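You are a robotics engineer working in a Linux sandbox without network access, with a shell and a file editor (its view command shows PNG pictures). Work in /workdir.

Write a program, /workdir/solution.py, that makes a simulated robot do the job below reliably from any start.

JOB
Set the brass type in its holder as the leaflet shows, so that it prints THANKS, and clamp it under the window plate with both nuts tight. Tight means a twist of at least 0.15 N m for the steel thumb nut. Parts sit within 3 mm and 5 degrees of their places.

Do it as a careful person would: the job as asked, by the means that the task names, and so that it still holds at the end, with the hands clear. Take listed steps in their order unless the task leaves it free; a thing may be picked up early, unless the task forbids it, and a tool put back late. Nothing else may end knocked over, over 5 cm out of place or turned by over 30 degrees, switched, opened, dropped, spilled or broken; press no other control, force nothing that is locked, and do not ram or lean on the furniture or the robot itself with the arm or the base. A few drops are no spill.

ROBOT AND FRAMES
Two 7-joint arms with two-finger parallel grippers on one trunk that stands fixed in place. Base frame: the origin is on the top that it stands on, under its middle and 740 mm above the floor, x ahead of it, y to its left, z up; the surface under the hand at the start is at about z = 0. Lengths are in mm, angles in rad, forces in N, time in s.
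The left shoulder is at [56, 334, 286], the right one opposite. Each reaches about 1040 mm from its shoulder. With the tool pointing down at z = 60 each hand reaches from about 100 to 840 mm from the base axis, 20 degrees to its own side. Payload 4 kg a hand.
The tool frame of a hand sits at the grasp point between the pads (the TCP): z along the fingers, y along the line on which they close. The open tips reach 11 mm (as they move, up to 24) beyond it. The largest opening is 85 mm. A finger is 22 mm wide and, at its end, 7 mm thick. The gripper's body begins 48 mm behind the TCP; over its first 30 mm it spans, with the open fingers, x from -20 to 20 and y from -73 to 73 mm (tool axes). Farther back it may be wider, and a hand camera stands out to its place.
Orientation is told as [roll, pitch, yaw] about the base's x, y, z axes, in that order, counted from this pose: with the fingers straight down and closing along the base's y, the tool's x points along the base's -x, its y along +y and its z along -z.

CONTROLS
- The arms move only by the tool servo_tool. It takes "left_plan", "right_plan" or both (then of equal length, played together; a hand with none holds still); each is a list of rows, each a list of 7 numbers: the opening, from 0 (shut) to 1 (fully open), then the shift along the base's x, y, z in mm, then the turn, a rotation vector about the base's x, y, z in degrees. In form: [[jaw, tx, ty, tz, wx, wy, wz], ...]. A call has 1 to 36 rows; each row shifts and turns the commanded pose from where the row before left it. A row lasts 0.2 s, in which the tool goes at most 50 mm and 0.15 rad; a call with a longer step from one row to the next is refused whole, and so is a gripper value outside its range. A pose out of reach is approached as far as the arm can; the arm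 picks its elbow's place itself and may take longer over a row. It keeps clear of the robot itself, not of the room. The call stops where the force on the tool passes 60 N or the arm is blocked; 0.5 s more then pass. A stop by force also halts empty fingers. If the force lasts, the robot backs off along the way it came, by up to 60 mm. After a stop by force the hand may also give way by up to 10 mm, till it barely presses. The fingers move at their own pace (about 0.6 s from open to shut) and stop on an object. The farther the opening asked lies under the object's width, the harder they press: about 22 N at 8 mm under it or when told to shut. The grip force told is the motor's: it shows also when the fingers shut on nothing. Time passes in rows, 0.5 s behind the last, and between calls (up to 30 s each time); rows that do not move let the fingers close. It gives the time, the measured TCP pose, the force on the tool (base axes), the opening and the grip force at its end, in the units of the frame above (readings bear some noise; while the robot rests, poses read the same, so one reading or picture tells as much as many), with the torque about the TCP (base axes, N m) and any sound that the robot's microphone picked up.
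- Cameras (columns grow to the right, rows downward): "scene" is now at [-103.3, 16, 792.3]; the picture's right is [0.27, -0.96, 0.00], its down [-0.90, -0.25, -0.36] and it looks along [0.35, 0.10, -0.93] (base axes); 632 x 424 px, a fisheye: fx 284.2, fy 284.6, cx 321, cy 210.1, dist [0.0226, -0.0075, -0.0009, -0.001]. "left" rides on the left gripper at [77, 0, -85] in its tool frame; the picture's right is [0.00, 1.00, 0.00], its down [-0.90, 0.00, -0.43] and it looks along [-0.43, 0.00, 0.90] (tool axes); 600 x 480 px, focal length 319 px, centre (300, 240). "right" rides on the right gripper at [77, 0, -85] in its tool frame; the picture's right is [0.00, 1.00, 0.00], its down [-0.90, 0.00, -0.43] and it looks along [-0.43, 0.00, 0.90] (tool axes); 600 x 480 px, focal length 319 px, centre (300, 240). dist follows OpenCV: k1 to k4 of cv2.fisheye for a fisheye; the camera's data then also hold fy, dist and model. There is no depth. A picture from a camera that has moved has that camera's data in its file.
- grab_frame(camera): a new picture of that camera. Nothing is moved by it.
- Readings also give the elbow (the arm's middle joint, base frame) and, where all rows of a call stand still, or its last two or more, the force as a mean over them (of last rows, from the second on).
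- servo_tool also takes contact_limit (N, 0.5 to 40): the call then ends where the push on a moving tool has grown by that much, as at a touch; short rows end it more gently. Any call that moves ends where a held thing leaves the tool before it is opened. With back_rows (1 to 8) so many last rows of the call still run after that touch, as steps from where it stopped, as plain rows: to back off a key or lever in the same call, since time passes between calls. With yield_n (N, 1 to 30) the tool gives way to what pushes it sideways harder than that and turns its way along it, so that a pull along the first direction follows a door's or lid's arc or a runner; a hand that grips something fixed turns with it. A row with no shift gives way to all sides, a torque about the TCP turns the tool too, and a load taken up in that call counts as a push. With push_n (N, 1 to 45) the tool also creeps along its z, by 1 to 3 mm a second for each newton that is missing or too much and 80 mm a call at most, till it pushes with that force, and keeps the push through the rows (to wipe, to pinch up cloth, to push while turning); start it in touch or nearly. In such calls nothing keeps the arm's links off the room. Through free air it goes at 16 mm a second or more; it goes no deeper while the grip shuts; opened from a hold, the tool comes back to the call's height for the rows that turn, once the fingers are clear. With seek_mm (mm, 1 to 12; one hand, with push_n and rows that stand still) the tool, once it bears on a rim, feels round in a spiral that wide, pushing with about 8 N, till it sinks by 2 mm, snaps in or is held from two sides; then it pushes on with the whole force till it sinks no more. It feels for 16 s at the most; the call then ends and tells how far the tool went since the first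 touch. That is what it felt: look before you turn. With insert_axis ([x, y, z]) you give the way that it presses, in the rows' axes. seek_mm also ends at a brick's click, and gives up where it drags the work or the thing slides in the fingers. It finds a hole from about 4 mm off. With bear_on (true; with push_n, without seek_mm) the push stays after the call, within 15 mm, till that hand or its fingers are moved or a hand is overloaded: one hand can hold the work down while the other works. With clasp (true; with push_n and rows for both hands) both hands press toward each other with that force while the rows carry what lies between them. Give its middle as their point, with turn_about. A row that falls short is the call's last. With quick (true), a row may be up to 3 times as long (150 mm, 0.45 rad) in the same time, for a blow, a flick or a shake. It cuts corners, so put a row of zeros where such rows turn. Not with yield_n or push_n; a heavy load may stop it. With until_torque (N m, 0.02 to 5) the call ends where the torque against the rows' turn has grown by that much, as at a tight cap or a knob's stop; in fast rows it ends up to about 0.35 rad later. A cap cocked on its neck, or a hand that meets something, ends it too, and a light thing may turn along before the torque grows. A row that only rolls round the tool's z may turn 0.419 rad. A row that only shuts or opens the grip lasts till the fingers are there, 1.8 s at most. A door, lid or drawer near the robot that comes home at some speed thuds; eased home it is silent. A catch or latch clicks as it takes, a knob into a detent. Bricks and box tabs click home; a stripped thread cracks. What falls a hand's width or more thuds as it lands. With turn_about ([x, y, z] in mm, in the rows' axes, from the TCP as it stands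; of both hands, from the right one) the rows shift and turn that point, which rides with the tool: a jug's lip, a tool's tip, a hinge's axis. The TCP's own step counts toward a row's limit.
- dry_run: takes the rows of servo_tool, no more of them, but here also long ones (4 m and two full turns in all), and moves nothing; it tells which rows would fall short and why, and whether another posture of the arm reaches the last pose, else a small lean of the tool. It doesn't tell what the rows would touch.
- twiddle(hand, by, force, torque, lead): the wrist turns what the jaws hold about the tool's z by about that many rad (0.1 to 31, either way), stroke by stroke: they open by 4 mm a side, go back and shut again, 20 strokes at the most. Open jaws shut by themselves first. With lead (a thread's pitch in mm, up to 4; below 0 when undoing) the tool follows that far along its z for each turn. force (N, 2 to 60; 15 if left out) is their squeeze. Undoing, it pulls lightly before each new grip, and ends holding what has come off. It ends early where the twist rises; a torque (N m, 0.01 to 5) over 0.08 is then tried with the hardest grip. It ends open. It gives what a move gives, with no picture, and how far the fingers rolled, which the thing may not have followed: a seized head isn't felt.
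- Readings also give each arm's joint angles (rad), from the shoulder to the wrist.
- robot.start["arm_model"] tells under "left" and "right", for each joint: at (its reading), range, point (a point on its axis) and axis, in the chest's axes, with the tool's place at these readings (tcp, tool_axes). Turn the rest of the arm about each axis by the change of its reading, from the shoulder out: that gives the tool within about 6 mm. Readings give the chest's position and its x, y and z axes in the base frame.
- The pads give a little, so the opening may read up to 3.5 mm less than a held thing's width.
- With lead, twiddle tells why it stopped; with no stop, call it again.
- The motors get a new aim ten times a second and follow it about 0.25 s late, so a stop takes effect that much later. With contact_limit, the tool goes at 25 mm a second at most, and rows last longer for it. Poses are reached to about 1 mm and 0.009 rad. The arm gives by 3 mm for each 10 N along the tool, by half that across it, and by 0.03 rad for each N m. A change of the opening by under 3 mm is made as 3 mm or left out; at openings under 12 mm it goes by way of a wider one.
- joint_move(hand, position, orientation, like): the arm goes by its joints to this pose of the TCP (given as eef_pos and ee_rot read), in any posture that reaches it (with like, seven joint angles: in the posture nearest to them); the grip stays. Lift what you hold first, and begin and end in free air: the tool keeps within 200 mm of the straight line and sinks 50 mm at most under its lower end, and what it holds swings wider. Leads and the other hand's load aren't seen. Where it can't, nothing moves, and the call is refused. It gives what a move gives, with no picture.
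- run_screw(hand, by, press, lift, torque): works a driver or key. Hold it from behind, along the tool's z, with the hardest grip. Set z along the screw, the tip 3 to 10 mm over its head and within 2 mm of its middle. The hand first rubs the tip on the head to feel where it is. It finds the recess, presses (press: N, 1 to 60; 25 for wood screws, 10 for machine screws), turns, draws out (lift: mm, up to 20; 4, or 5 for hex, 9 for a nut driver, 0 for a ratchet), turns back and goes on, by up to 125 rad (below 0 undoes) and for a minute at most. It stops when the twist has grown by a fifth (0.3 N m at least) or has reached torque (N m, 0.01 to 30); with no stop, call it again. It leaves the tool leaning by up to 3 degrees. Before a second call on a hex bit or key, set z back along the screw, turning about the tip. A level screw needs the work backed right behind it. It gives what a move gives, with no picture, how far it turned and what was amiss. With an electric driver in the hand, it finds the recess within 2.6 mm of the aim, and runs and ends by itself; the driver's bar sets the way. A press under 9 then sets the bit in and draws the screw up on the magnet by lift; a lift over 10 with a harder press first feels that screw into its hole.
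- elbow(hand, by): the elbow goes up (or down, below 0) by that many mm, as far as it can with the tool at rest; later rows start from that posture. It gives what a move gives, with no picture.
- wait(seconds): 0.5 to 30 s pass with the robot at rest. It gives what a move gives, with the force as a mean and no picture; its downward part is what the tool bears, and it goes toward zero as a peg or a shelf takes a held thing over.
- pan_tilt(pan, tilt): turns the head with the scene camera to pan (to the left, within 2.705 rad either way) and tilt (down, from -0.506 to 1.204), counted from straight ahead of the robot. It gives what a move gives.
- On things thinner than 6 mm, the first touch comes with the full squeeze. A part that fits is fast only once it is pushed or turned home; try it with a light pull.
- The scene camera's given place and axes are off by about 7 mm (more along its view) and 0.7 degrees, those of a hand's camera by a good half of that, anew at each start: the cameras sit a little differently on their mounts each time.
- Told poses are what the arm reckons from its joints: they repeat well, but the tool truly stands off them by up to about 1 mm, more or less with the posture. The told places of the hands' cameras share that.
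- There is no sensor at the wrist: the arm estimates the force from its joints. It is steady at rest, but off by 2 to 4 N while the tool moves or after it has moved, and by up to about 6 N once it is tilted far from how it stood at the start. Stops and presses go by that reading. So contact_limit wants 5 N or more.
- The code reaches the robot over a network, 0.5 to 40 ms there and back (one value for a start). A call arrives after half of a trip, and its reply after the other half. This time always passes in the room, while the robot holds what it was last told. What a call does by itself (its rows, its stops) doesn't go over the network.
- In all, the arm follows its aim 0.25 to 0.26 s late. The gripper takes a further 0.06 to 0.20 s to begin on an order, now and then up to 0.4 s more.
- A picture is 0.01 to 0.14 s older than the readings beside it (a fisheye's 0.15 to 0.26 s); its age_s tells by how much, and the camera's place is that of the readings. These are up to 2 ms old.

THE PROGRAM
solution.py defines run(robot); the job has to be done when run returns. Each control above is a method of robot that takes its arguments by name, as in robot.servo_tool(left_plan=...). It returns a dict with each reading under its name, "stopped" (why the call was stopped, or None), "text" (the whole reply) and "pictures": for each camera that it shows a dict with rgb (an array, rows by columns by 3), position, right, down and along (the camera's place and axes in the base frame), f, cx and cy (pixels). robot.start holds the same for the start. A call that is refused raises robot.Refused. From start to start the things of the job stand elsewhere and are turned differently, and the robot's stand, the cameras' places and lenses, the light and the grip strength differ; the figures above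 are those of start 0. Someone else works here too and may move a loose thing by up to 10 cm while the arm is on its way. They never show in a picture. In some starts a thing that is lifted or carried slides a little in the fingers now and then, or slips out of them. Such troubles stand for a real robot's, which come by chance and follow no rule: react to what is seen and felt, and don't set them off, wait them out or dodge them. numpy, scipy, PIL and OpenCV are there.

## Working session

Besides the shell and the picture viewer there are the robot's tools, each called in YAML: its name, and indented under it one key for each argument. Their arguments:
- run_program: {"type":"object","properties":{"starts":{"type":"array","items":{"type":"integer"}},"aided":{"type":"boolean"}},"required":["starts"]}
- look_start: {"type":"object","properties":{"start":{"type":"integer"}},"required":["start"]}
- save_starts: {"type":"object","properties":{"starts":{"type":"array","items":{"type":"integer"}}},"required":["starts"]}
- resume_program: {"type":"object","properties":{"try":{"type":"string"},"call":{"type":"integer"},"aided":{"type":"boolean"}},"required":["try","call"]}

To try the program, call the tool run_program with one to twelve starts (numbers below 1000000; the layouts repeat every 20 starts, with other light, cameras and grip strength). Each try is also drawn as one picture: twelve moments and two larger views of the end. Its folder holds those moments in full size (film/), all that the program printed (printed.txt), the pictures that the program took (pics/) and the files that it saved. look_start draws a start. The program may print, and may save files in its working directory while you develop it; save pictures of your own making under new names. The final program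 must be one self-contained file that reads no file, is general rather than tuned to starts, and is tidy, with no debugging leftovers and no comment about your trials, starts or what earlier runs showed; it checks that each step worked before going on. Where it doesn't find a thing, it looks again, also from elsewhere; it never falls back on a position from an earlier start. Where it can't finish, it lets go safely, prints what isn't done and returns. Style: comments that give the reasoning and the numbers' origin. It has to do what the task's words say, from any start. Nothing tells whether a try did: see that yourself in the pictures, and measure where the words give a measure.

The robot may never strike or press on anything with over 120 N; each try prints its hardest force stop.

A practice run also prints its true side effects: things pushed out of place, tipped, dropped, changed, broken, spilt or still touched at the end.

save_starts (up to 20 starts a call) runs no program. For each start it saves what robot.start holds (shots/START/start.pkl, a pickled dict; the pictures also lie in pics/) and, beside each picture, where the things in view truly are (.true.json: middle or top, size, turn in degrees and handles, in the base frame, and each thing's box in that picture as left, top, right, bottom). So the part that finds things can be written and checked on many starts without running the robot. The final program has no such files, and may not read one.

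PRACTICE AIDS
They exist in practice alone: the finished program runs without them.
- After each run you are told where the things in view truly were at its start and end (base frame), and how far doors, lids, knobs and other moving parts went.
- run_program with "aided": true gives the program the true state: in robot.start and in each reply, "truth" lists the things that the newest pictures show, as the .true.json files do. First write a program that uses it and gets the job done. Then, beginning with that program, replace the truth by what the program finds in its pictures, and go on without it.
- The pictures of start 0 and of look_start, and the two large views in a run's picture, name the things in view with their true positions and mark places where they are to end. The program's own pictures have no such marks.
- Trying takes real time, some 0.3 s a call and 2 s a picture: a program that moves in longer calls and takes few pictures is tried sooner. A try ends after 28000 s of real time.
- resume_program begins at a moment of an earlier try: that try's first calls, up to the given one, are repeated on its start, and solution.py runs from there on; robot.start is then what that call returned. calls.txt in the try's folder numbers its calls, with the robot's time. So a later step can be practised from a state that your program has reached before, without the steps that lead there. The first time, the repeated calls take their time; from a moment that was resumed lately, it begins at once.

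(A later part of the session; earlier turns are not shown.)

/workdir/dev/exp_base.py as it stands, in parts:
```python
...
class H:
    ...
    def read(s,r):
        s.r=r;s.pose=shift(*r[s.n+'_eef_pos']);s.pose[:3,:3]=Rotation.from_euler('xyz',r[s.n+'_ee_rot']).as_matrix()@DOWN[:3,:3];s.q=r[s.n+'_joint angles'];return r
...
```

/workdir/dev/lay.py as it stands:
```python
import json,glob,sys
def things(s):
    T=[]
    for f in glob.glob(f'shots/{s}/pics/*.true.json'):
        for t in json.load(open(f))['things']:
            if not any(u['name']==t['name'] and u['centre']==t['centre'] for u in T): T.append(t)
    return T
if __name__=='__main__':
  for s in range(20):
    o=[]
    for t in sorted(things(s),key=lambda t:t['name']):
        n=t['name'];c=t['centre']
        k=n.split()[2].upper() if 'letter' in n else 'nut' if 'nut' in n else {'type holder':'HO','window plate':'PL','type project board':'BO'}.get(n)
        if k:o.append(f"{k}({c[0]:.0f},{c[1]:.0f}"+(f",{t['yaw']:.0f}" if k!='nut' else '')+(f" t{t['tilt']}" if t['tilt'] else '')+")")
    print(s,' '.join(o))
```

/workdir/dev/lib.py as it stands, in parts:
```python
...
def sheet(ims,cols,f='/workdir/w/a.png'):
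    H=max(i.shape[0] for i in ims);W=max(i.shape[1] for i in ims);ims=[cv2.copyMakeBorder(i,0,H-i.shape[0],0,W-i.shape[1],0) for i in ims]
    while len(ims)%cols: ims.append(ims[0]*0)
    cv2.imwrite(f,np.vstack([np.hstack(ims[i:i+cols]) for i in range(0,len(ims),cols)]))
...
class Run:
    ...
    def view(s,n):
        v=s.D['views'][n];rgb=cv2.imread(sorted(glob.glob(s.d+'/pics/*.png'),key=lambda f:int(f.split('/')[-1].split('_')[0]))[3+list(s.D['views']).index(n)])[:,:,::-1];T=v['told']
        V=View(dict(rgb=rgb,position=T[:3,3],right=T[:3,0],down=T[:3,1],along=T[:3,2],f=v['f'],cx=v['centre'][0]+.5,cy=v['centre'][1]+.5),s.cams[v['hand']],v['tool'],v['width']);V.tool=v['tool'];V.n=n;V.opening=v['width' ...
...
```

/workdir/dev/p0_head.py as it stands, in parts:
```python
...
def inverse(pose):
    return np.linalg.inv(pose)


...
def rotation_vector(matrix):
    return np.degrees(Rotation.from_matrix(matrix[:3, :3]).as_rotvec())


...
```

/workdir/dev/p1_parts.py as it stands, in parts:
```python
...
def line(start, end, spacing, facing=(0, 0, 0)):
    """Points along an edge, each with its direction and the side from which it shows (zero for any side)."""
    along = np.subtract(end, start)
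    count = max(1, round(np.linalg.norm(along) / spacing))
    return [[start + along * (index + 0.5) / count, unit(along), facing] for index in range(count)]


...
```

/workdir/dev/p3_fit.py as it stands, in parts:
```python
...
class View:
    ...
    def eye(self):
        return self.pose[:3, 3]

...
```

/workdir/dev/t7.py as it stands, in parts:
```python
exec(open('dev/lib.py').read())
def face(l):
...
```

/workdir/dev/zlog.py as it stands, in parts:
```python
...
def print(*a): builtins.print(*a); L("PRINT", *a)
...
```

run_program:
  starts: [0,3,4,5,6,7,8,9]
  aided: true

```text
start 0: the program ran to its end; ended at 1360 s after 635 calls; force stops 0; side effects: none; picture: runs/017_start0/film.png
truly, at the start (base frame, mm): type holder middle [242.0, 14.0, 24.0], turned -90.0 degrees; brass letter t type middle [319.0, 180.0, 20.0], turned -102.0 degrees; brass letter h type middle [139.0, 41.0, 17.0], turned 126.0 degrees; brass letter a type middle [322.0, 279.0, 20.0], turned -46.0 degrees; brass letter n type middle [356.0, 66.0, 20.0], turned -95.0 degrees; brass letter k type middle [339.0, 127.0, 20.0], turned -178.0 degrees; brass letter s type middle [260.0, 343.0, 20.0], turned -144.0 degrees; window plate middle [352.0, -76.0, 21.0], turned -90.0 degrees; steel thumb nut middle [181.0, -138.0, 13.0], turned 71.0 degrees; steel thumb nut middle [261.0, -136.0, 13.0], turned 62.0 degrees; brass letter y type middle [385.0, 200.0, 20.0], turned -89.0 degrees; stamp leaflet middle [564.0, 35.0, 133.0], turned -90.0 degrees; type project board middle [297.0, 14.0, 9.0], turned -90.0 degrees; brass letter l type middle [190.0, 204.0, 20.0], turned -85.0 degrees; floral paper pad middle [569.0, 570.0, 14.0], turned -97.0 degrees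; script paper pad middle [574.0, 575.0, 5.0], turned -86.0 degrees
truly, at the end (base frame, mm): type holder middle [240.0, 14.0, 24.0], turned -89.0 degrees; brass letter t type middle [241.0, -39.0, 30.0], turned -90.0 degrees; brass letter h type middle [241.0, -18.0, 30.0], turned 90.0 degrees; brass letter a type middle [241.0, 4.0, 30.0], turned -90.0 degrees; brass letter n type middle [241.0, 26.0, 30.0], turned -90.0 degrees; brass letter k type middle [240.0, 47.0, 30.0], turned -90.0 degrees; brass letter s type middle [240.0, 69.0, 30.0], turned -89.0 degrees; window plate middle [241.0, 14.0, 28.0], turned -90.0 degrees; steel thumb nut middle [239.0, 115.0, 35.0], turned -25.0 degrees; steel thumb nut middle [241.0, -87.0, 35.0], turned -23.0 degrees
While trying to set the H: the H is not where it was.
While trying to set the H: the H has slipped out of the fingers.
While trying to set the S: the S has slipped out of the fingers.
While trying to put the first nut on: the nut has slipped out of the fingers.
While trying to put the second nut on: the nut has slid in the fingers.
While trying to put the second nut on: the nut has slid in the fingers.
Done: THANKS is set and clamped.

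start 3: the program ran to its end; ended at 1294 s after 574 calls; force stops 0; side effects: none; picture: runs/017_start3/film.png
truly, at the start (base frame, mm): type holder middle [283.0, 7.0, 24.0], turned 91.0 degrees; brass letter t type middle [299.0, 203.0, 20.0], turned -138.0 degrees; brass letter h type middle [143.0, 59.0, 12.0], turned 111.0 degrees; brass letter a type middle [355.0, 276.0, 20.0], turned -111.0 degrees; brass letter n type middle [405.0, 124.0, 20.0], turned 26.0 degrees; brass letter k type middle [343.0, -93.0, 20.0], turned 180.0 degrees; brass letter s type middle [458.0, 268.0, 20.0], turned 2.0 degrees; window plate middle [394.0, -55.0, 21.0], turned -90.0 degrees; steel thumb nut middle [155.0, -38.0, 5.0], turned 105.0 degrees; steel thumb nut middle [459.0, -98.0, 13.0], turned 49.0 degrees; stamp leaflet middle [607.0, 73.0, 133.0], turned -89.0 degrees; type project board middle [339.0, 35.0, 9.0], turned -90.0 degrees; brass letter y type middle [429.0, 220.0, 20.0], turned -89.0 degrees; brass letter l type middle [234.0, 226.0, 20.0], turned -86.0 degrees; floral paper pad middle [619.0, 570.0, 14.0], turned -97.0 degrees; script paper pad middle [624.0, 575.0, 5.0], turned -86.0 degrees
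truly, at the end (base frame, mm): type holder middle [282.0, 7.0, 24.0], turned 91.0 degrees; brass letter t type middle [282.0, 61.0, 30.0], turned 91.0 degrees; brass letter h type middle [282.0, 40.0, 30.0], turned 90.0 degrees; brass letter a type middle [282.0, 18.0, 30.0], turned 90.0 degrees; brass letter n type middle [283.0, -5.0, 30.0], turned 91.0 degrees; brass letter k type middle [283.0, -26.0, 30.0], turned 91.0 degrees; brass letter s type middle [283.0, -47.0, 30.0], turned 91.0 degrees; window plate middle [283.0, 7.0, 28.0], turned -90.0 degrees; steel thumb nut middle [281.0, 108.0, 35.0], turned 180.0 degrees; steel thumb nut middle [283.0, -94.0, 35.0], turned 129.0 degrees
While trying to set the T: the T has slid in the fingers.
While trying to set the T: the T has slid in the fingers.
While trying to set the K: the K has slipped out of the fingers.
Done: THANKS is set and clamped.

start 4: the program ran to its end; ended at 1191 s after 553 calls; force stops 0; side effects: none; picture: runs/017_start4/film.png
truly, at the start (base frame, mm): type holder middle [284.0, -15.0, 24.0], turned -90.0 degrees; brass letter t type middle [427.0, 66.0, 20.0], turned 26.0 degrees; brass letter h type middle [218.0, -80.0, 20.0], turned 33.0 degrees; brass letter a type middle [347.0, 272.0, 20.0], turned -103.0 degrees; brass letter n type middle [371.0, 97.0, 20.0], turned -105.0 degrees; brass letter k type middle [320.0, -181.0, 20.0], turned 131.0 degrees; brass letter s type middle [299.0, 154.0, 20.0], turned -93.0 degrees; window plate middle [394.0, -105.0, 21.0], turned -90.0 degrees; steel thumb nut middle [147.0, -98.0, 5.0], turned 0.0 degrees; steel thumb nut middle [338.0, -88.0, 13.0], turned 28.0 degrees; stamp leaflet middle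 [611.0, -45.0, 133.0], turned -90.0 degrees; brass letter y type middle [429.0, 170.0, 20.0], turned -89.0 degrees; type project board middle [339.0, -15.0, 9.0], turned -90.0 degrees; brass letter l type middle [234.0, 176.0, 20.0], turned -86.0 degrees
truly, at the end (base frame, mm): type holder middle [284.0, -15.0, 24.0], turned -90.0 degrees; brass letter t type middle [284.0, -68.0, 30.0], turned -90.0 degrees; brass letter h type middle [284.0, -48.0, 30.0], turned 90.0 degrees; brass letter a type middle [284.0, -26.0, 30.0], turned -90.0 degrees; brass letter n type middle [284.0, -3.0, 30.0], turned -90.0 degrees; brass letter k type middle [284.0, 18.0, 30.0], turned -90.0 degrees; brass letter s type middle [284.0, 40.0, 30.0], turned -90.0 degrees; window plate middle [284.0, -15.0, 28.0], turned -90.0 degrees; steel thumb nut middle [284.0, 86.0, 35.0], turned 82.0 degrees; steel thumb nut middle [284.0, -116.0, 35.0], turned -64.0 degrees
While trying to set the T: the T has slid in the fingers.
While trying to look round: the T has slipped out of the fingers.
While trying to set the K: the K has slipped out of the fingers.
While trying to set the K: the K has slid in the fingers.
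While trying to put the second nut on: the nut has slid in the fingers.
Done: THANKS is set and clamped.

start 5: the program ran to its end; ended at 1189 s after 713 calls; force stops 0; side effects: none; picture: runs/017_start5/film.png
truly, at the start (base frame, mm): type holder middle [234.0, -65.0, 24.0], turned -90.0 degrees; brass letter t type middle [436.0, -45.0, 20.0], turned 103.0 degrees; brass letter a type middle [384.0, 161.0, 20.0], turned 87.0 degrees; brass letter n type middle [374.0, 79.0, 20.0], turned -51.0 degrees; brass letter k type middle [416.0, -189.0, 20.0], turned -46.0 degrees; brass letter s type middle [288.0, 212.0, 20.0], turned -83.0 degrees; window plate middle [344.0, -155.0, 21.0], turned -90.0 degrees; steel thumb nut middle [64.0, -162.0, 5.0], turned 30.0 degrees; steel thumb nut middle [427.0, -117.0, 13.0], turned -65.0 degrees; stamp leaflet middle [570.0, -55.0, 133.0], turned -90.0 degrees; brass letter y type middle [379.0, 120.0, 20.0], turned -89.0 degrees; type project board middle [289.0, -65.0, 9.0], turned -90.0 degrees; brass letter l type middle [184.0, 126.0, 20.0], turned -86.0 degrees
truly, at the end (base frame, mm): type holder middle [234.0, -65.0, 24.0], turned -90.0 degrees; brass letter t type middle [234.0, -118.0, 30.0], turned -90.0 degrees; brass letter h type middle [234.0, -98.0, 30.0], turned 90.0 degrees; brass letter a type middle [322.0, 20.0, 20.0], turned 180.0 degrees; brass letter n type middle [374.0, 79.0, 20.0], turned -51.0 degrees; brass letter k type middle [416.0, -189.0, 20.0], turned -46.0 degrees; brass letter s type middle [288.0, 212.0, 20.0], turned -83.0 degrees; window plate middle [344.0, -155.0, 21.0], turned -90.0 degrees; steel thumb nut middle [64.0, -162.0,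 5.0], turned 30.0 degrees; steel thumb nut middle [427.0, -117.0, 13.0], turned -65.0 degrees
While trying to set the T: the T has slid in the fingers.
While trying to set the T: the T has slid in the fingers.
While trying to set the T: the T has slid in the fingers.
While trying to set the H: the H has slid in the fingers.
While trying to set the H: the H has slid in the fingers.
While trying to set the H: the H has slid in the fingers.
While trying to set the H: the H has slid in the fingers.
While trying to set the A: the A has slid in the fingers.
While trying to set the A: the A has slid in the fingers.
While trying to set the A: the A has slid in the fingers.
While trying to set the A: the A has slid in the fingers.
While trying to set the A: the A has slid in the fingers.
While trying to set the A: the A has slid in the fingers.
While trying to set the A: the A has slid in the fingers.
While trying to set the A: the A has slid in the fingers.
While trying to set the A: the A has slid in the fingers.
While trying to set the A: the A has slid in the fingers.
Not done: set the A, set the N, set the K, set the S, lay the plate on, put the first nut on, put the second nut on, tighten the first nut, tighten the second nut

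start 6: the program ran to its end; ended at 1965 s after 967 calls; force stops 0; side effects: none; picture: runs/017_start6/film.png
truly, at the start (base frame, mm): type holder middle [234.0, -115.0, 24.0], turned -90.0 degrees; brass letter t type middle [286.0, 45.0, 20.0], turned 19.0 degrees; brass letter h type middle [122.0, 17.0, 15.0], turned -17.0 degrees; brass letter a type middle [325.0, 147.0, 20.0], turned 135.0 degrees; brass letter n type middle [434.0, 74.0, 20.0], turned -122.0 degrees; brass letter k type middle [357.0, 29.0, 20.0], turned 85.0 degrees; brass letter s type middle [380.0, 120.0, 20.0], turned 21.0 degrees; window plate middle [344.0, -205.0, 21.0], turned -90.0 degrees; steel thumb nut middle [130.0, -99.0, 9.0], turned -100.0 degrees; steel thumb nut middle [260.0, -277.0, 13.0], turned 113.0 degrees; stamp leaflet middle [570.0, -106.0, 133.0], turned -90.0 degrees; brass letter y type middle [379.0, 70.0, 20.0], turned -89.0 degrees; type project board middle [289.0, -115.0, 9.0], turned -90.0 degrees; brass letter l type middle [184.0, 76.0, 20.0], turned -86.0 degrees
truly, at the end (base frame, mm): type holder middle [234.0, -115.0, 24.0], turned -90.0 degrees; brass letter t type middle [234.0, -168.0, 30.0], turned -90.0 degrees; brass letter h type middle [234.0, -147.0, 30.0], turned -90.0 degrees; brass letter a type middle [234.0, -125.0, 30.0], turned -90.0 degrees; brass letter n type middle [234.0, -103.0, 30.0], turned -90.0 degrees; brass letter k type middle [234.0, -81.0, 30.0], turned -90.0 degrees; brass letter s type middle [234.0, -62.0, 30.0], turned 90.0 degrees; window plate middle [234.0, -114.0, 28.0], turned -90.0 degrees; steel thumb nut middle [234.0, -14.0, 35.0], turned 46.0 degrees; steel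 thumb nut middle [234.0, -216.0, 35.0], turned -102.0 degrees
While trying to set the T: the T has slid in the fingers.
While trying to set the T: the T has slid in the fingers.
While trying to set the T: the T has slid in the fingers.
While trying to set the T: the T has slid in the fingers.
While trying to set the A: the A has slid in the fingers.
While trying to set the A: the A has slid in the fingers.
While trying to set the A: the A has slid in the fingers.
While trying to set the K: the K has slid in the fingers.
While trying to lay the plate on: the left hand was stopped: stopped in row 3 (left hand): the held thing left the tool; the commanded pose is now the measured one.
While trying to look round: the plate has slipped out of the fingers.
While trying to put the first nut on: the nut has slipped out of the fingers.
While trying to put the first nut on: the nut has slid in the fingers.
While trying to put the first nut on: the nut has slid in the fingers.
While trying to put the first nut on: the nut has slid in the fingers.
While trying to put the first nut on: the nut has slipped out of the fingers.
While trying to put the first nut on: the nut has slid in the fingers.
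While trying to put the first nut on: the nut has slipped out of the fingers.
While trying to put the first nut on: the nut has slid in the fingers.
Done: THANKS is set and clamped.

start 7: the program ran to its end; ended at 1447 s after 745 calls; force stops 0; side effects: none; picture: runs/017_start7/film.png
truly, at the start (base frame, mm): type holder middle [284.0, 6.0, 24.0], turned -92.0 degrees; brass letter t type middle [365.0, 197.0, 20.0], turned 148.0 degrees; brass letter h type middle [70.0, 169.0, 12.0], turned -151.0 degrees; brass letter a type middle [296.0, 298.0, 20.0], turned 150.0 degrees; brass letter n type middle [309.0, 182.0, 20.0], turned -177.0 degrees; brass letter k type middle [484.0, 76.0, 20.0], turned 8.0 degrees; brass letter s type middle [439.0, 231.0, 20.0], turned 115.0 degrees; window plate middle [391.0, -87.0, 21.0], turned -92.0 degrees; steel thumb nut middle [183.0, 139.0, 9.0], turned 8.0 degrees; steel thumb nut middle [332.0, -43.0, 13.0], turned 94.0 degrees; type project board middle [339.0, 4.0, 9.0], turned -92.0 degrees; stamp leaflet middle [620.0, 3.0, 133.0], turned -90.0 degrees; floral paper pad middle [619.0, 520.0, 14.0], turned -97.0 degrees; brass letter y type middle [434.0, 186.0, 20.0], turned -91.0 degrees; script paper pad middle [624.0, 525.0, 5.0], turned -86.0 degrees; brass letter l type middle [240.0, 198.0, 20.0], turned -87.0 degrees
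truly, at the end (base frame, mm): type holder middle [284.0, 6.0, 24.0], turned -92.0 degrees; brass letter t type middle [282.0, -48.0, 30.0], turned -92.0 degrees; brass letter h type middle [283.0, -27.0, 30.0], turned -92.0 degrees; brass letter a type middle [283.0, -4.0, 30.0], turned -92.0 degrees; brass letter n type middle [284.0, 18.0, 30.0], turned -92.0 degrees; brass letter k type middle [285.0, 39.0, 30.0], turned -92.0 degrees; brass letter s type middle [285.0, 60.0, 30.0], turned 88.0 degrees; window plate middle [321.0, -28.0, 25.0], turned -91.0 degrees; steel thumb nut middle [183.0, 139.0, 9.0], turned 8.0 degrees; steel thumb nut middle [332.0, -43.0, 13.0], turned 94.0 degrees
While trying to set the T: the T has slid in the fingers.
While trying to set the T: the T has slipped out of the fingers.
While trying to set the T: the T has slid in the fingers.
While trying to set the K: the fingers have not got the K.
While trying to set the K: the K has slipped out of the fingers.
While trying to set the K: the K has slid in the fingers.
While trying to lay the plate on: the plate has slipped out of the fingers.
While trying to lay the plate on: the plate is not where it was.
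While trying to lay the plate on: there is no way to grip the plate.
While trying to lay the plate on: there is no way to grip the plate.
While trying to lay the plate on: there is no way to grip the plate.
While trying to lay the plate on: there is no way to grip the plate.
While trying to lay the plate on: there is no way to grip the plate.
While trying to lay the plate on: there is no way to grip the plate.
While trying to lay the plate on: there is no way to grip the plate.
While trying to lay the plate on: the fingers have not got the plate.
While withdrawing: the right hand has fallen short.
Not done: lay the plate on, put the first nut on, put the second nut on, tighten the first nut, tighten the second nut

start 8: the program ran to its end; ended at 2995 s after 1610 calls; force stops 0; side effects: none; picture: runs/017_start8/film.png
truly, at the start (base frame, mm): type holder middle [292.0, 67.0, 24.0], turned -2.0 degrees; brass letter t type middle [503.0, -23.0, 10.0], turned 1.0 degrees; brass letter h type middle [31.0, 150.0, 12.0], turned -76.0 degrees; brass letter a type middle [356.0, 258.0, 20.0], turned 58.0 degrees; brass letter n type middle [321.0, -84.0, 20.0], turned 96.0 degrees; brass letter k type middle [479.0, 79.0, 20.0], turned -179.0 degrees; brass letter s type middle [450.0, 225.0, 20.0], turned 110.0 degrees; window plate middle [394.0, -105.0, 21.0], turned -90.0 degrees; steel thumb nut middle [185.0, -207.0, 11.0], turned -26.0 degrees; steel thumb nut middle [336.0, 11.0, 13.0], turned 96.0 degrees; brass letter y type middle [429.0, 170.0, 20.0], turned -89.0 degrees; type project board middle [339.0, -15.0, 9.0], turned -90.0 degrees; stamp leaflet middle [614.0, -15.0, 133.0], turned -90.0 degrees; brass letter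 l type middle [234.0, 176.0, 20.0], turned -86.0 degrees; floral paper pad middle [619.0, 520.0, 14.0], turned -97.0 degrees; script paper pad middle [624.0, 525.0, 5.0], turned -86.0 degrees
truly, at the end (base frame, mm): type holder middle [293.0, 62.0, 24.0], turned 1.0 degrees; brass letter t type middle [347.0, 63.0, 30.0], turned 0.0 degrees; brass letter h type middle [326.0, 63.0, 30.0], turned 1.0 degrees; brass letter a type middle [304.0, 63.0, 30.0], turned 1.0 degrees; brass letter n type middle [281.0, 63.0, 30.0], turned -179.0 degrees; brass letter k type middle [260.0, 63.0, 30.0], turned 1.0 degrees; brass letter s type middle [240.0, 62.0, 30.0], turned -179.0 degrees; window plate middle [294.0, 63.0, 28.0], turned 0.0 degrees; steel thumb nut middle [192.0, 61.0, 35.0], turned 174.0 degrees; steel thumb nut middle [394.0, 63.0, 35.0], turned 86.0 degrees
While trying to set the T: the fingers have not got the type.
While trying to set the T: the fingers have not got the type.
While trying to set the T: the type has slipped out of the fingers.
While trying to set the T: the fingers have not got the type.
While trying to set the T: the type has slipped out of the fingers.
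While trying to set the T: the type has slipped out of the fingers.
While trying to set the N: the N has slipped out of the fingers.
While trying to set the K: the K has slipped out of the fingers.
While trying to set the K: the K has slid in the fingers.
While trying to put the second nut on: the nut has slipped out of the fingers.
While trying to put the second nut on: there is no way to grip the nut.
While trying to put the second nut on: there is no way to grip the nut.
While trying to put the second nut on: the nut is not where it was.
While trying to put the second nut on: the fingers have not got the nut.
While trying to put the second nut on: the fingers have not got the nut.
Done: THANKS is set and clamped.

start 9: the program ran to its end; ended at 641 s after 415 calls; force stops 0; side effects: none; picture: runs/017_start9/film.png
truly, at the start (base frame, mm): type holder middle [282.0, 6.0, 24.0], turned -89.0 degrees; brass letter t type middle [399.0, 114.0, 20.0], turned 153.0 degrees; brass letter h type middle [237.0, 281.0, 20.0], turned -146.0 degrees; brass letter a type middle [414.0, 292.0, 20.0], turned -85.0 degrees; brass letter n type middle [485.0, -9.0, 20.0], turned -55.0 degrees; brass letter k type middle [343.0, -70.0, 20.0], turned 10.0 degrees; brass letter s type middle [344.0, 276.0, 20.0], turned 81.0 degrees; window plate middle [394.0, -81.0, 21.0], turned -89.0 degrees; steel thumb nut middle [235.0, -130.0, 13.0], turned -24.0 degrees; steel thumb nut middle [330.0, -168.0, 13.0], turned 95.0 degrees; stamp leaflet middle [614.0, -15.0, 133.0], turned -90.0 degrees; brass letter y type middle [423.0, 195.0, 20.0], turned -88.0 degrees; type project board middle [337.0, 7.0, 9.0], turned -89.0 degrees; brass letter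 l type middle [227.0, 196.0, 20.0], turned -84.0 degrees; floral paper pad middle [619.0, 520.0, 14.0], turned -97.0 degrees; script paper pad middle [624.0, 525.0, 5.0], turned -86.0 degrees
truly, at the end (base frame, mm): type holder middle [282.0, 6.0, 24.0], turned -89.0 degrees; brass letter t type middle [261.0, -201.0, 20.0], turned 180.0 degrees; brass letter h type middle [237.0, 281.0, 20.0], turned -146.0 degrees; brass letter a type middle [414.0, 292.0, 20.0], turned -85.0 degrees; brass letter n type middle [485.0, -9.0, 20.0], turned -55.0 degrees; brass letter k type middle [343.0, -70.0, 20.0], turned 10.0 degrees; brass letter s type middle [344.0, 276.0, 20.0], turned 81.0 degrees; window plate middle [394.0, -81.0, 21.0], turned -89.0 degrees; steel thumb nut middle [235.0, -130.0, 13.0], turned -24.0 degrees; steel thumb nut middle [330.0, -168.0, 13.0], turned 95.0 degrees
While trying to set the T: the T has slid in the fingers.
While trying to set the T: the T has slid in the fingers.
While trying to set the T: the T has slid in the fingers.
While trying to set the T: the T has slid in the fingers.
While trying to set the T: the T has slid in the fingers.
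While trying to set the T: the T has slid in the fingers.
While trying to set the T: the T has slid in the fingers.
While trying to set the T: the T has slid in the fingers.
While trying to set the T: the T has slid in the fingers.
While trying to set the T: the T has slid in the fingers.
Not done: set the T, set the H, set the A, set the N, set the K, set the S, lay the plate on, put the first nut on, put the second nut on, tighten the first nut, tighten the second nut
```

```bash
cd /workdir; for s in 9 5; do echo == $s; grep -A1 "TRUTH\|PRINT" runs/017_start$s/log.txt | grep -v "^--" | grep "TRUTH\|PRINT\|fit" | cut -c1-175 | head -24; done
```

```text
== 9
[ 162    283   311]  TRUTH brass letter t type [398.0, 113.0, 20.0] 152.0 0 vs T[397.84 114.08  18.88   0.     0.01 152.46]
[ 162    283   311]  fit T[397.45 113.26  18.88   0.     0.01 152.44] by [-0.03  0.91  0.    0.   -0.   -0.02] met 1.00 views [162]
[ 165    293   324]   TRUTH brass letter t type [284.0, -46.0, 65.0] -89.0 0 vs T[284.24 -43.36  64.37   0.16   0.17 -88.43]
[ 165    293   324]   fit T[284.88 -45.39  64.36   0.15   0.17 -88.45] by [ 2.05  0.59  0.    0.   -0.   -0.02] met 0.95 views [165]
[ 165    293   324] PRINT While trying to set the T: the T has slid in the fingers.
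[ 189    332   366]  TRUTH brass letter t type [262.0, -200.0, 20.0] -180.0 0 vs T[ 262.29 -199.41   18.97    0.     -0.08  179.94]
[ 189    332   366]  fit T[ 262.48 -199.12   18.97    0.     -0.08  179.95] by [-0.19 -0.29  0.    0.    0.    0.02] met 1.00 views [189]
[ 192    338   375]   TRUTH brass letter t type [284.0, -47.0, 64.0] -88.0 1 vs T[283.81 -44.    63.96   0.3    0.3  -88.6 ]
[ 192    338   375]   fit T[283.7  -45.87  63.95   0.3    0.3  -88.56] by [ 1.87 -0.16 -0.    0.    0.    0.04] met 0.97 views [192]
[ 192    338   375] PRINT While trying to set the T: the T has slid in the fingers.
[ 216    368   408]  TRUTH brass letter t type [262.0, -202.0, 20.0] -180.0 0 vs T[ 262.09 -200.2    18.99    0.     -0.04 -179.75]
[ 216    368   408]  fit T[ 262.26 -201.19   18.99    0.     -0.04 -179.74] by [-0.17  1.    0.    0.    0.    0.01] met 1.00 views [216]
[ 219    374   415]   TRUTH brass letter t type [284.0, -46.0, 65.0] -89.0 0 vs T[284.29 -44.1   64.38   0.1    0.24 -88.53]
[ 219    374   415]   fit T[284.22 -45.75  64.38   0.1    0.23 -88.51] by [ 1.65 -0.11 -0.    0.    0.    0.02] met 1.00 views [219]
[ 219    374   415] PRINT While trying to set the T: the T has slid in the fingers.
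[ 243    403   447]  TRUTH brass letter t type [261.0, -202.0, 20.0] 180.0 0 vs T[ 261.98 -200.31   18.96   -0.01   -0.07  179.75]
[ 243    403   447]  fit T[ 261.87 -201.68   18.96   -0.01   -0.07  179.75] by [ 0.1   1.37  0.   -0.    0.   -0.  ] met 1.00 views [243]
[ 246    409   455]   TRUTH brass letter t type [285.0, -46.0, 65.0] -88.0 0 vs T[284.5  -43.9   63.76   0.06   0.28 -88.29]
[ 246    409   455]   fit T[284.47 -45.32  63.76   0.07   0.28 -88.29] by [ 1.43 -0.07  0.    0.    0.    0.  ] met 1.00 views [246]
[ 246    409   455] PRINT While trying to set the T: the T has slid in the fingers.
[ 270    438   487]  TRUTH brass letter t type [261.0, -202.0, 20.0] 180.0 0 vs T[ 261.54 -200.03   18.97    0.04   -0.09  179.8 ]
[ 270    438   487]  fit T[ 261.79 -200.85   18.97    0.04   -0.09  179.79] by [-0.26  0.82  0.    0.    0.   -0.01] met 1.00 views [270]
[ 273    444   495]   TRUTH brass letter t type [284.0, -47.0, 64.0] -89.0 0 vs T[283.85 -44.08  63.77   0.09   0.04 -88.71]
[ 273    444   495]   fit T[284.08 -45.85  63.77   0.09   0.04 -88.71] by [ 1.77  0.18 -0.    0.    0.   -0.  ] met 0.97 views [273]
== 5
[ 205    318   349]  TRUTH brass letter t type [321.0, 18.0, 20.0] 180.0 0 vs T[321.02  18.72  18.91   0.    -0.11 179.81]
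[ 205    318   349]  fit T[321.33  18.66  18.91   0.    -0.11 179.83] by [-0.31  0.06  0.    0.    0.    0.01] met 1.00 views [205]
[ 208    325   360]   TRUTH brass letter t type [235.0, -117.0, 65.0] -90.0 0 vs T[ 233.98 -115.41   63.8     0.23    0.17  -90.16]
[ 208    325   360]   fit T[ 235.1  -116.73   63.79    0.23    0.17  -90.16] by [ 1.32  1.12 -0.   -0.    0.   -0.  ] met 0.94 views [208]
[ 208    325   360] PRINT While trying to set the T: the T has slid in the fingers.
[ 232    356   394]  TRUTH brass letter t type [321.0, 21.0, 20.0] 180.0 0 vs T[320.8   20.97  18.88  -0.01  -0.1  179.62]
[ 232    356   394]  fit T[321.15  20.73  18.89  -0.01  -0.1  179.63] by [-0.35  0.24  0.   -0.    0.    0.01] met 1.00 views [232]
[ 235    363   405]   TRUTH brass letter t type [235.0, -117.0, 64.0] -90.0 0 vs T[ 234.33 -115.03   63.38    0.1     0.16  -90.07]
[ 235    363   405]   fit T[ 234.84 -116.36   63.38    0.11    0.16  -90.07] by [1.32 0.52 0.   0.   0.   0.  ] met 0.88 views [235]
[ 235    363   405] PRINT While trying to set the T: the T has slid in the fingers.
[ 259    394   440]  TRUTH brass letter t type [322.0, 20.0, 20.0] 180.0 0 vs T[321.4   20.58  18.91  -0.02  -0.11 179.86]
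[ 259    394   440]  fit T[321.9   20.51  18.91  -0.02  -0.12 179.86] by [-0.49  0.07  0.   -0.    0.   -0.  ] met 1.00 views [259]
[ 262    402   450]   TRUTH brass letter t type [235.0, -117.0, 65.0] -90.0 0 vs T[ 233.93 -114.79   64.11    0.12    0.39  -90.13]
[ 262    402   450]   fit T[ 234.76 -116.42   64.1     0.12    0.39  -90.13] by [ 1.63  0.83  0.   -0.    0.   -0.  ] met 1.00 views [262]
[ 262    402   450] PRINT While trying to set the T: the T has slid in the fingers.
[ 286    432   483]  TRUTH brass letter t type [322.0, 20.0, 20.0] -180.0 0 vs T[ 321.32   20.91   18.89   -0.     -0.1  -179.9 ]
[ 286    432   483]  fit T[ 321.29   20.54   18.89   -0.     -0.1  -179.9 ] by [ 0.03  0.36  0.   -0.    0.    0.  ] met 1.00 views [286]
[ 289    440   494]   TRUTH brass letter t type [235.0, -117.0, 65.0] -90.0 0 vs T[ 233.97 -115.09   63.79    0.1     0.46  -90.  ]
[ 289    440   494]   fit T[ 234.86 -115.77   63.78    0.1     0.46  -89.99] by [ 0.68  0.89  0.   -0.    0.    0.01] met 1.00 views [289]
[ 291    442   497]    TRUTH brass letter t type [234.0, -116.0, 40.0] -90.0 0 vs T[ 233.7  -114.73   39.42   -0.3     0.11  -89.99]
[ 291    442   497]    fit T[ 233.97 -115.2    39.42   -0.3     0.11  -89.97] by [ 0.46  0.27 -0.    0.    0.    0.02] met 0.94 views [291]
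[ 332    516   578]  TRUTH brass letter h type [261.0, 121.0, 20.0] 0.0 0 vs H[ 260.65  121.     18.89   -0.02   -0.08 -179.9 ]
[ 332    516   578]  fit H[ 260.92  121.33   18.9    -0.03   -0.08 -179.86] by [-0.27 -0.33  0.    0.    0.    0.05] met 1.00 views [332]
[ 335    523   587]   TRUTH brass letter h type [234.0, -96.0, 65.0] 90.0 0 vs H[233.07 -94.28  64.41  -0.21   0.2  -90.07]
```

```bash
cd /workdir; cat > dev/t8.py <<'E'
exec(open('dev/lib.py').read())
ims=[]
for r,ns in (('017_start9',(186,189,192)),('017_start5',(229,232,235))):
  R=Run(r)
  for n in ns[1:]:
    v=R.view(n);im=cv2.resize((255*(v.image[230:400,220:380,::-1]/255.)**.7).astype('u1'),None,fx=2.5,fy=2.5,interpolation=cv2.INTER_CUBIC)
    for y in range(0,425,50): cv2.line(im,(0,y),(30,y),(0,0,255));cv2.line(im,(370,y),(400,y),(0,0,255))
    cv2.putText(im,f'{r} {n}',(3,14),0,.45,(0,255,255),1);ims.append(im)
sheet(ims,4)
E
python3 dev/t8.py; sed -n '/^\[ 183/,/^\[ 193/p' runs/017_start9/log.txt | cut -c1-190
```

```text
(no output)
```

View /workdir/w/a.png

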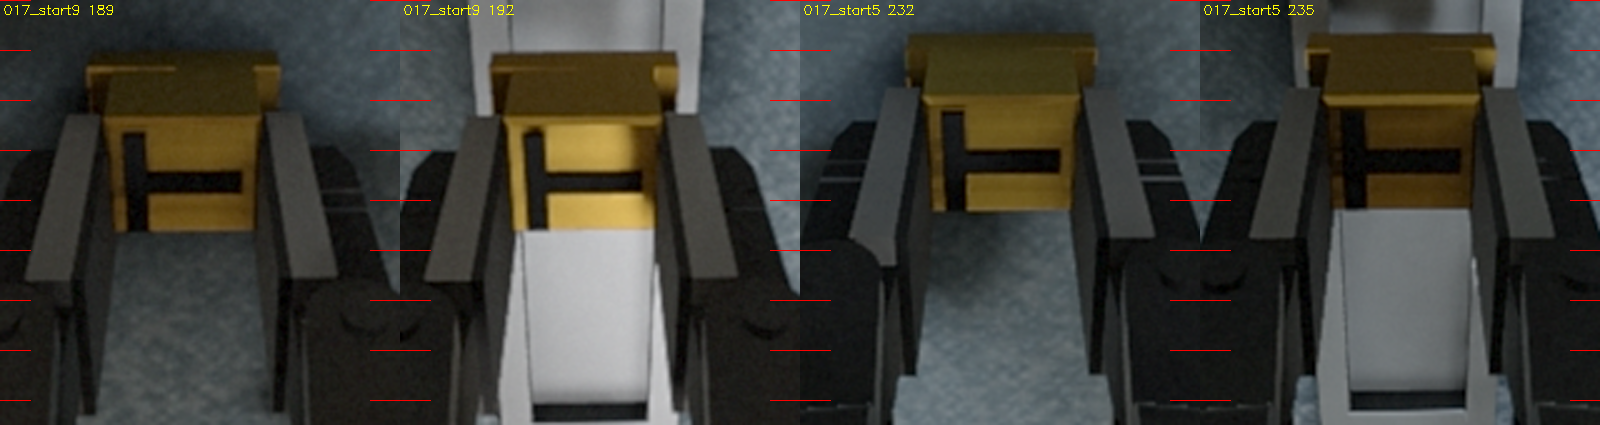

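```bash
cd /workdir; cat > dev/t8.py <<'E'
exec(open('dev/lib.py').read())
for r in ('017_start9','017_start5','017_start0'):
  R=Run(r);print(r)
  for n,v in list(R.D['views'].items()):
    if 180<n<240: print(n,v['hand'],(inverse(v['tool'])@v['bias']@v['told'])[:3,3],rotation_vector(inverse(v['tool'])@v['bias']@v['told']),v['width'],v['bias'][:3,3])
E
python3 dev/t8.py | cut -c1-150 | head -40; sed -n 183,193p runs/017_start9/calls.txt
```

```text
017_start9
185 left [ 76.2  -0.9 -84.5] [-20.13 -20.    88.34] 32.6 [-0.24  0.07 -0.93]
189 left [ 76.1   -0.87 -84.6 ] [-20.06 -20.02  88.4 ] 21.8 [-0.24  0.07 -0.93]
192 left [ 77.82  -0.47 -84.52] [-19.94 -20.09  88.33] 21.8 [-0.24  0.07 -0.93]
201 left [ 75.96  -0.98 -84.77] [-20.16 -20.05  88.41] 32.6 [-0.24  0.07 -0.93]
204 left [ 75.75  -0.22 -84.34] [-20.03 -19.93  88.45] 32.6 [-0.24  0.07 -0.93]
207 left [ 76.91  -1.25 -85.02] [-20.09 -20.09  88.32] 32.6 [-0.24  0.07 -0.93]
212 left [ 76.27  -1.1  -84.43] [-20.19 -20.01  88.4 ] 32.6 [-0.24  0.07 -0.93]
216 left [ 76.27  -0.86 -84.61] [-20.04 -19.99  88.37] 21.8 [-0.24  0.07 -0.93]
219 left [ 77.83  -0.46 -84.6 ] [-19.93 -20.08  88.37] 21.8 [-0.24  0.07 -0.93]
228 left [ 75.92  -0.52 -84.7 ] [-20.1  -20.1   88.35] 32.6 [-0.24  0.07 -0.93]
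231 left [ 76.42  -0.55 -84.26] [-20.08 -20.08  88.46] 32.6 [-0.24  0.07 -0.93]
234 left [ 76.83  -1.47 -85.02] [-19.98 -20.06  88.28] 32.6 [-0.24  0.07 -0.93]
239 left [ 76.02  -0.8  -84.4 ] [-20.05 -20.06  88.37] 32.6 [-0.24  0.07 -0.93]
017_start5
190 left [ 77.9   -0.2  -84.58] [-19.98 -19.95  88.36] 32.4 [-1.25  0.56 -0.11]
193 left [ 76.29  -1.13 -84.48] [-20.   -19.98  88.34] 32.4 [-1.25  0.56 -0.11]
196 left [ 76.2   -0.82 -85.01] [-19.92 -19.97  88.47] 32.4 [-1.25  0.56 -0.11]
201 left [ 75.7   -0.47 -84.4 ] [-20.   -19.96  88.35] 35.1 [-1.25  0.56 -0.11]
205 left [ 75.6   -0.27 -84.5 ] [-20.   -19.93  88.33] 21.8 [-1.25  0.56 -0.11]
208 left [ 76.73  -1.51 -84.46] [-19.99 -19.87  88.39] 21.8 [-1.25  0.56 -0.11]
217 left [ 76.31  -0.84 -84.97] [-19.99 -19.96  88.33] 32.4 [-1.25  0.56 -0.11]
220 left [ 75.89   0.26 -84.25] [-19.94 -20.04  88.33] 32.4 [-1.25  0.56 -0.11]
223 left [ 75.87  -0.19 -84.69] [-19.94 -20.07  88.38] 32.4 [-1.25  0.56 -0.11]
228 left [ 75.85   0.   -84.57] [-19.98 -19.95  88.41] 35.1 [-1.25  0.56 -0.11]
232 left [ 75.78  -0.22 -84.58] [-19.92 -20.05  88.39] 21.8 [-1.25  0.56 -0.11]
235 left [ 77.17  -1.07 -84.69] [-20.06 -19.98  88.37] 21.8 [-1.25  0.56 -0.11]
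017_start0
181 left [ 77.63   0.73 -84.16] [-19.91 -20.07  88.39] 42.4 [ 1.02 -1.05 -0.45]
184 left [ 76.5    0.74 -84.48] [-20.02 -19.92  88.4 ] 42.4 [ 1.02 -1.05 -0.45]
187 left [ 77.82   0.17 -84.64] [-19.95 -20.01  88.36] 42.4 [ 1.02 -1.05 -0.45]
190 left [ 77.05   0.99 -84.71] [-19.84 -19.99  88.44] 42.4 [ 1.02 -1.05 -0.45]
193 left [ 77.82   0.52 -84.45] [-19.92 -20.11  88.42] 85.3 [ 1.02 -1.05 -0.45]
195 left [ 76.45   0.78 -84.78] [-19.93 -19.89  88.43] 85.3 [ 1.02 -1.05 -0.45]
197 left [ 76.53   0.66 -84.67] [-19.98 -19.82  88.43] 85.3 [ 1.02 -1.05 -0.45]
199 left [ 75.9   -0.55 -84.56] [-20.06 -19.97  88.34] 85.3 [ 1.02 -1.05 -0.45]
202 right [ 76.69  -0.17 -84.47] [-19.85 -20.15  88.38] 85.3 [0.   0.   0.63]
204 right [ 76.56   0.53 -84.31] [-20.03 -20.14  88.36] 85.3 [0.   0.   0.63]
206 right [ 76.59   0.26 -84.42] [-19.98 -20.09  88.41] 85.3 [0.   0.   0.63]
208 right [ 76.93   0.36 -84.15] [-20.05 -19.98  88.46] 85.3 [0.   0.   0.63]
183 318.7 s servo_tool
184 328.1 s joint_move
185 328.1 s grab_frame
186 328.8 s servo_tool
187 330.8 s servo_tool
188 331.7 s servo_tool
189 331.7 s grab_frame
190 332.8 s servo_tool
191 337.7 s joint_move
192 337.7 s grab_frame
193 338.6 s servo_tool
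```

```bash
cd /workdir; cat > dev/t8.py <<'E'
exec(open('dev/lib.py').read())
for s in (0,3,4,5,6,7,8,9):
  R=Run(f'017_start{s}')
  for h in ('left','right'):
    V=[v for v in R.D['views'].values() if v['hand']==h]
    V=[v for v in V if np.allclose(v['bias'],V[-1]['bias'])]
    if len(V)<8: continue
    d=np.array([(v['bias']@v['told']-v['tool'])[:3,3] for v in V]);A=np.array([np.c_[v['tool'][:3,:3],np.eye(3)] for v in V])
    x=np.linalg.lstsq(A.reshape(-1,6),d.ravel(),rcond=None)[0];res=d-A@x
    print(s,h,len(V),'c',x[:3],'b',x[3:],'res',res.std(0),abs(res).max(0),'bias',V[-1]['bias'][:3,3])
E
python3 dev/t8.py | cut -c1-190
```

```text
0 left 76 c [ 76.86  -0.03 -84.55] b [-0.88  0.44  0.04] res [0.16 0.17 0.14] [0.4  0.55 0.48] bias [ 1.02 -1.05 -0.45]
0 right 64 c [ 76.83   0.03 -84.74] b [ 0.15 -0.31 -0.53] res [0.2  0.17 0.17] [0.62 0.41 0.39] bias [0.   0.   0.63]
3 left 113 c [ 76.83  -0.03 -84.52] b [0.06 0.69 0.06] res [0.16 0.17 0.17] [0.42 0.42 0.42] bias [-1.21 -0.53 -0.39]
3 right 9 c [ 76.86   0.01 -85.01] b [-0.25 -0.13 -0.62] res [0.12 0.13 0.15] [0.2  0.21 0.29] bias [0. 0. 0.]
4 left 113 c [ 76.86  -0.02 -84.55] b [0.59 0.64 0.04] res [0.16 0.17 0.17] [0.39 0.43 0.42] bias [-1.15 -0.33 -0.24]
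4 right 9 c [ 76.81   0.   -84.45] b [-0.35  0.   -0.14] res [0.13 0.18 0.11] [0.22 0.41 0.22] bias [0. 0. 0.]
5 left 149 c [ 76.83   0.   -84.52] b [ 1.13 -0.21  0.07] res [0.14 0.17 0.16] [0.38 0.52 0.59] bias [-1.25  0.56 -0.11]
5 right 9 c [ 76.88   0.09 -84.44] b [-0.3   0.33 -0.23] res [0.12 0.12 0.16] [0.24 0.2  0.27] bias [0. 0. 0.]
6 left 192 c [ 76.84  -0.   -84.6 ] b [-0.64  0.64 -0.01] res [0.16 0.16 0.17] [0.43 0.49 0.59] bias [ 1.33 -0.84 -0.33]
6 right 18 c [ 76.9    0.01 -84.73] b [-0.03 -0.29 -0.41] res [0.19 0.15 0.2 ] [0.42 0.25 0.44] bias [0.   0.   0.52]
7 left 141 c [ 76.81  -0.   -84.51] b [-0.03  0.87  0.07] res [0.16 0.16 0.17] [0.42 0.46 0.48] bias [ 0.31 -1.1   0.02]
7 right 79 c [ 76.82   0.02 -84.53] b [-0.21 -0.22 -0.24] res [0.18 0.19 0.17] [0.51 0.51 0.42] bias [0.   0.   0.63]
8 left 122 c [ 76.86   0.01 -84.57] b [ 0.57 -0.73  0.  ] res [0.16 0.18 0.17] [0.44 0.52 0.52] bias [-0.32  0.79 -0.14]
8 right 85 c [ 76.85   0.02 -84.72] b [ 0.03  0.36 -0.44] res [0.14 0.18 0.16] [0.32 0.46 0.39] bias [0.   0.   0.79]
9 left 89 c [ 76.86   0.03 -84.71] b [ 0.74 -0.88 -0.15] res [0.15 0.18 0.15] [0.33 0.44 0.46] bias [-0.24  0.07 -0.93]
9 right 9 c [ 76.93   0.15 -84.57] b [-0.09  0.4  -0.46] res [0.17 0.18 0.15] [0.35 0.36 0.27] bias [0. 0. 0.]
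```

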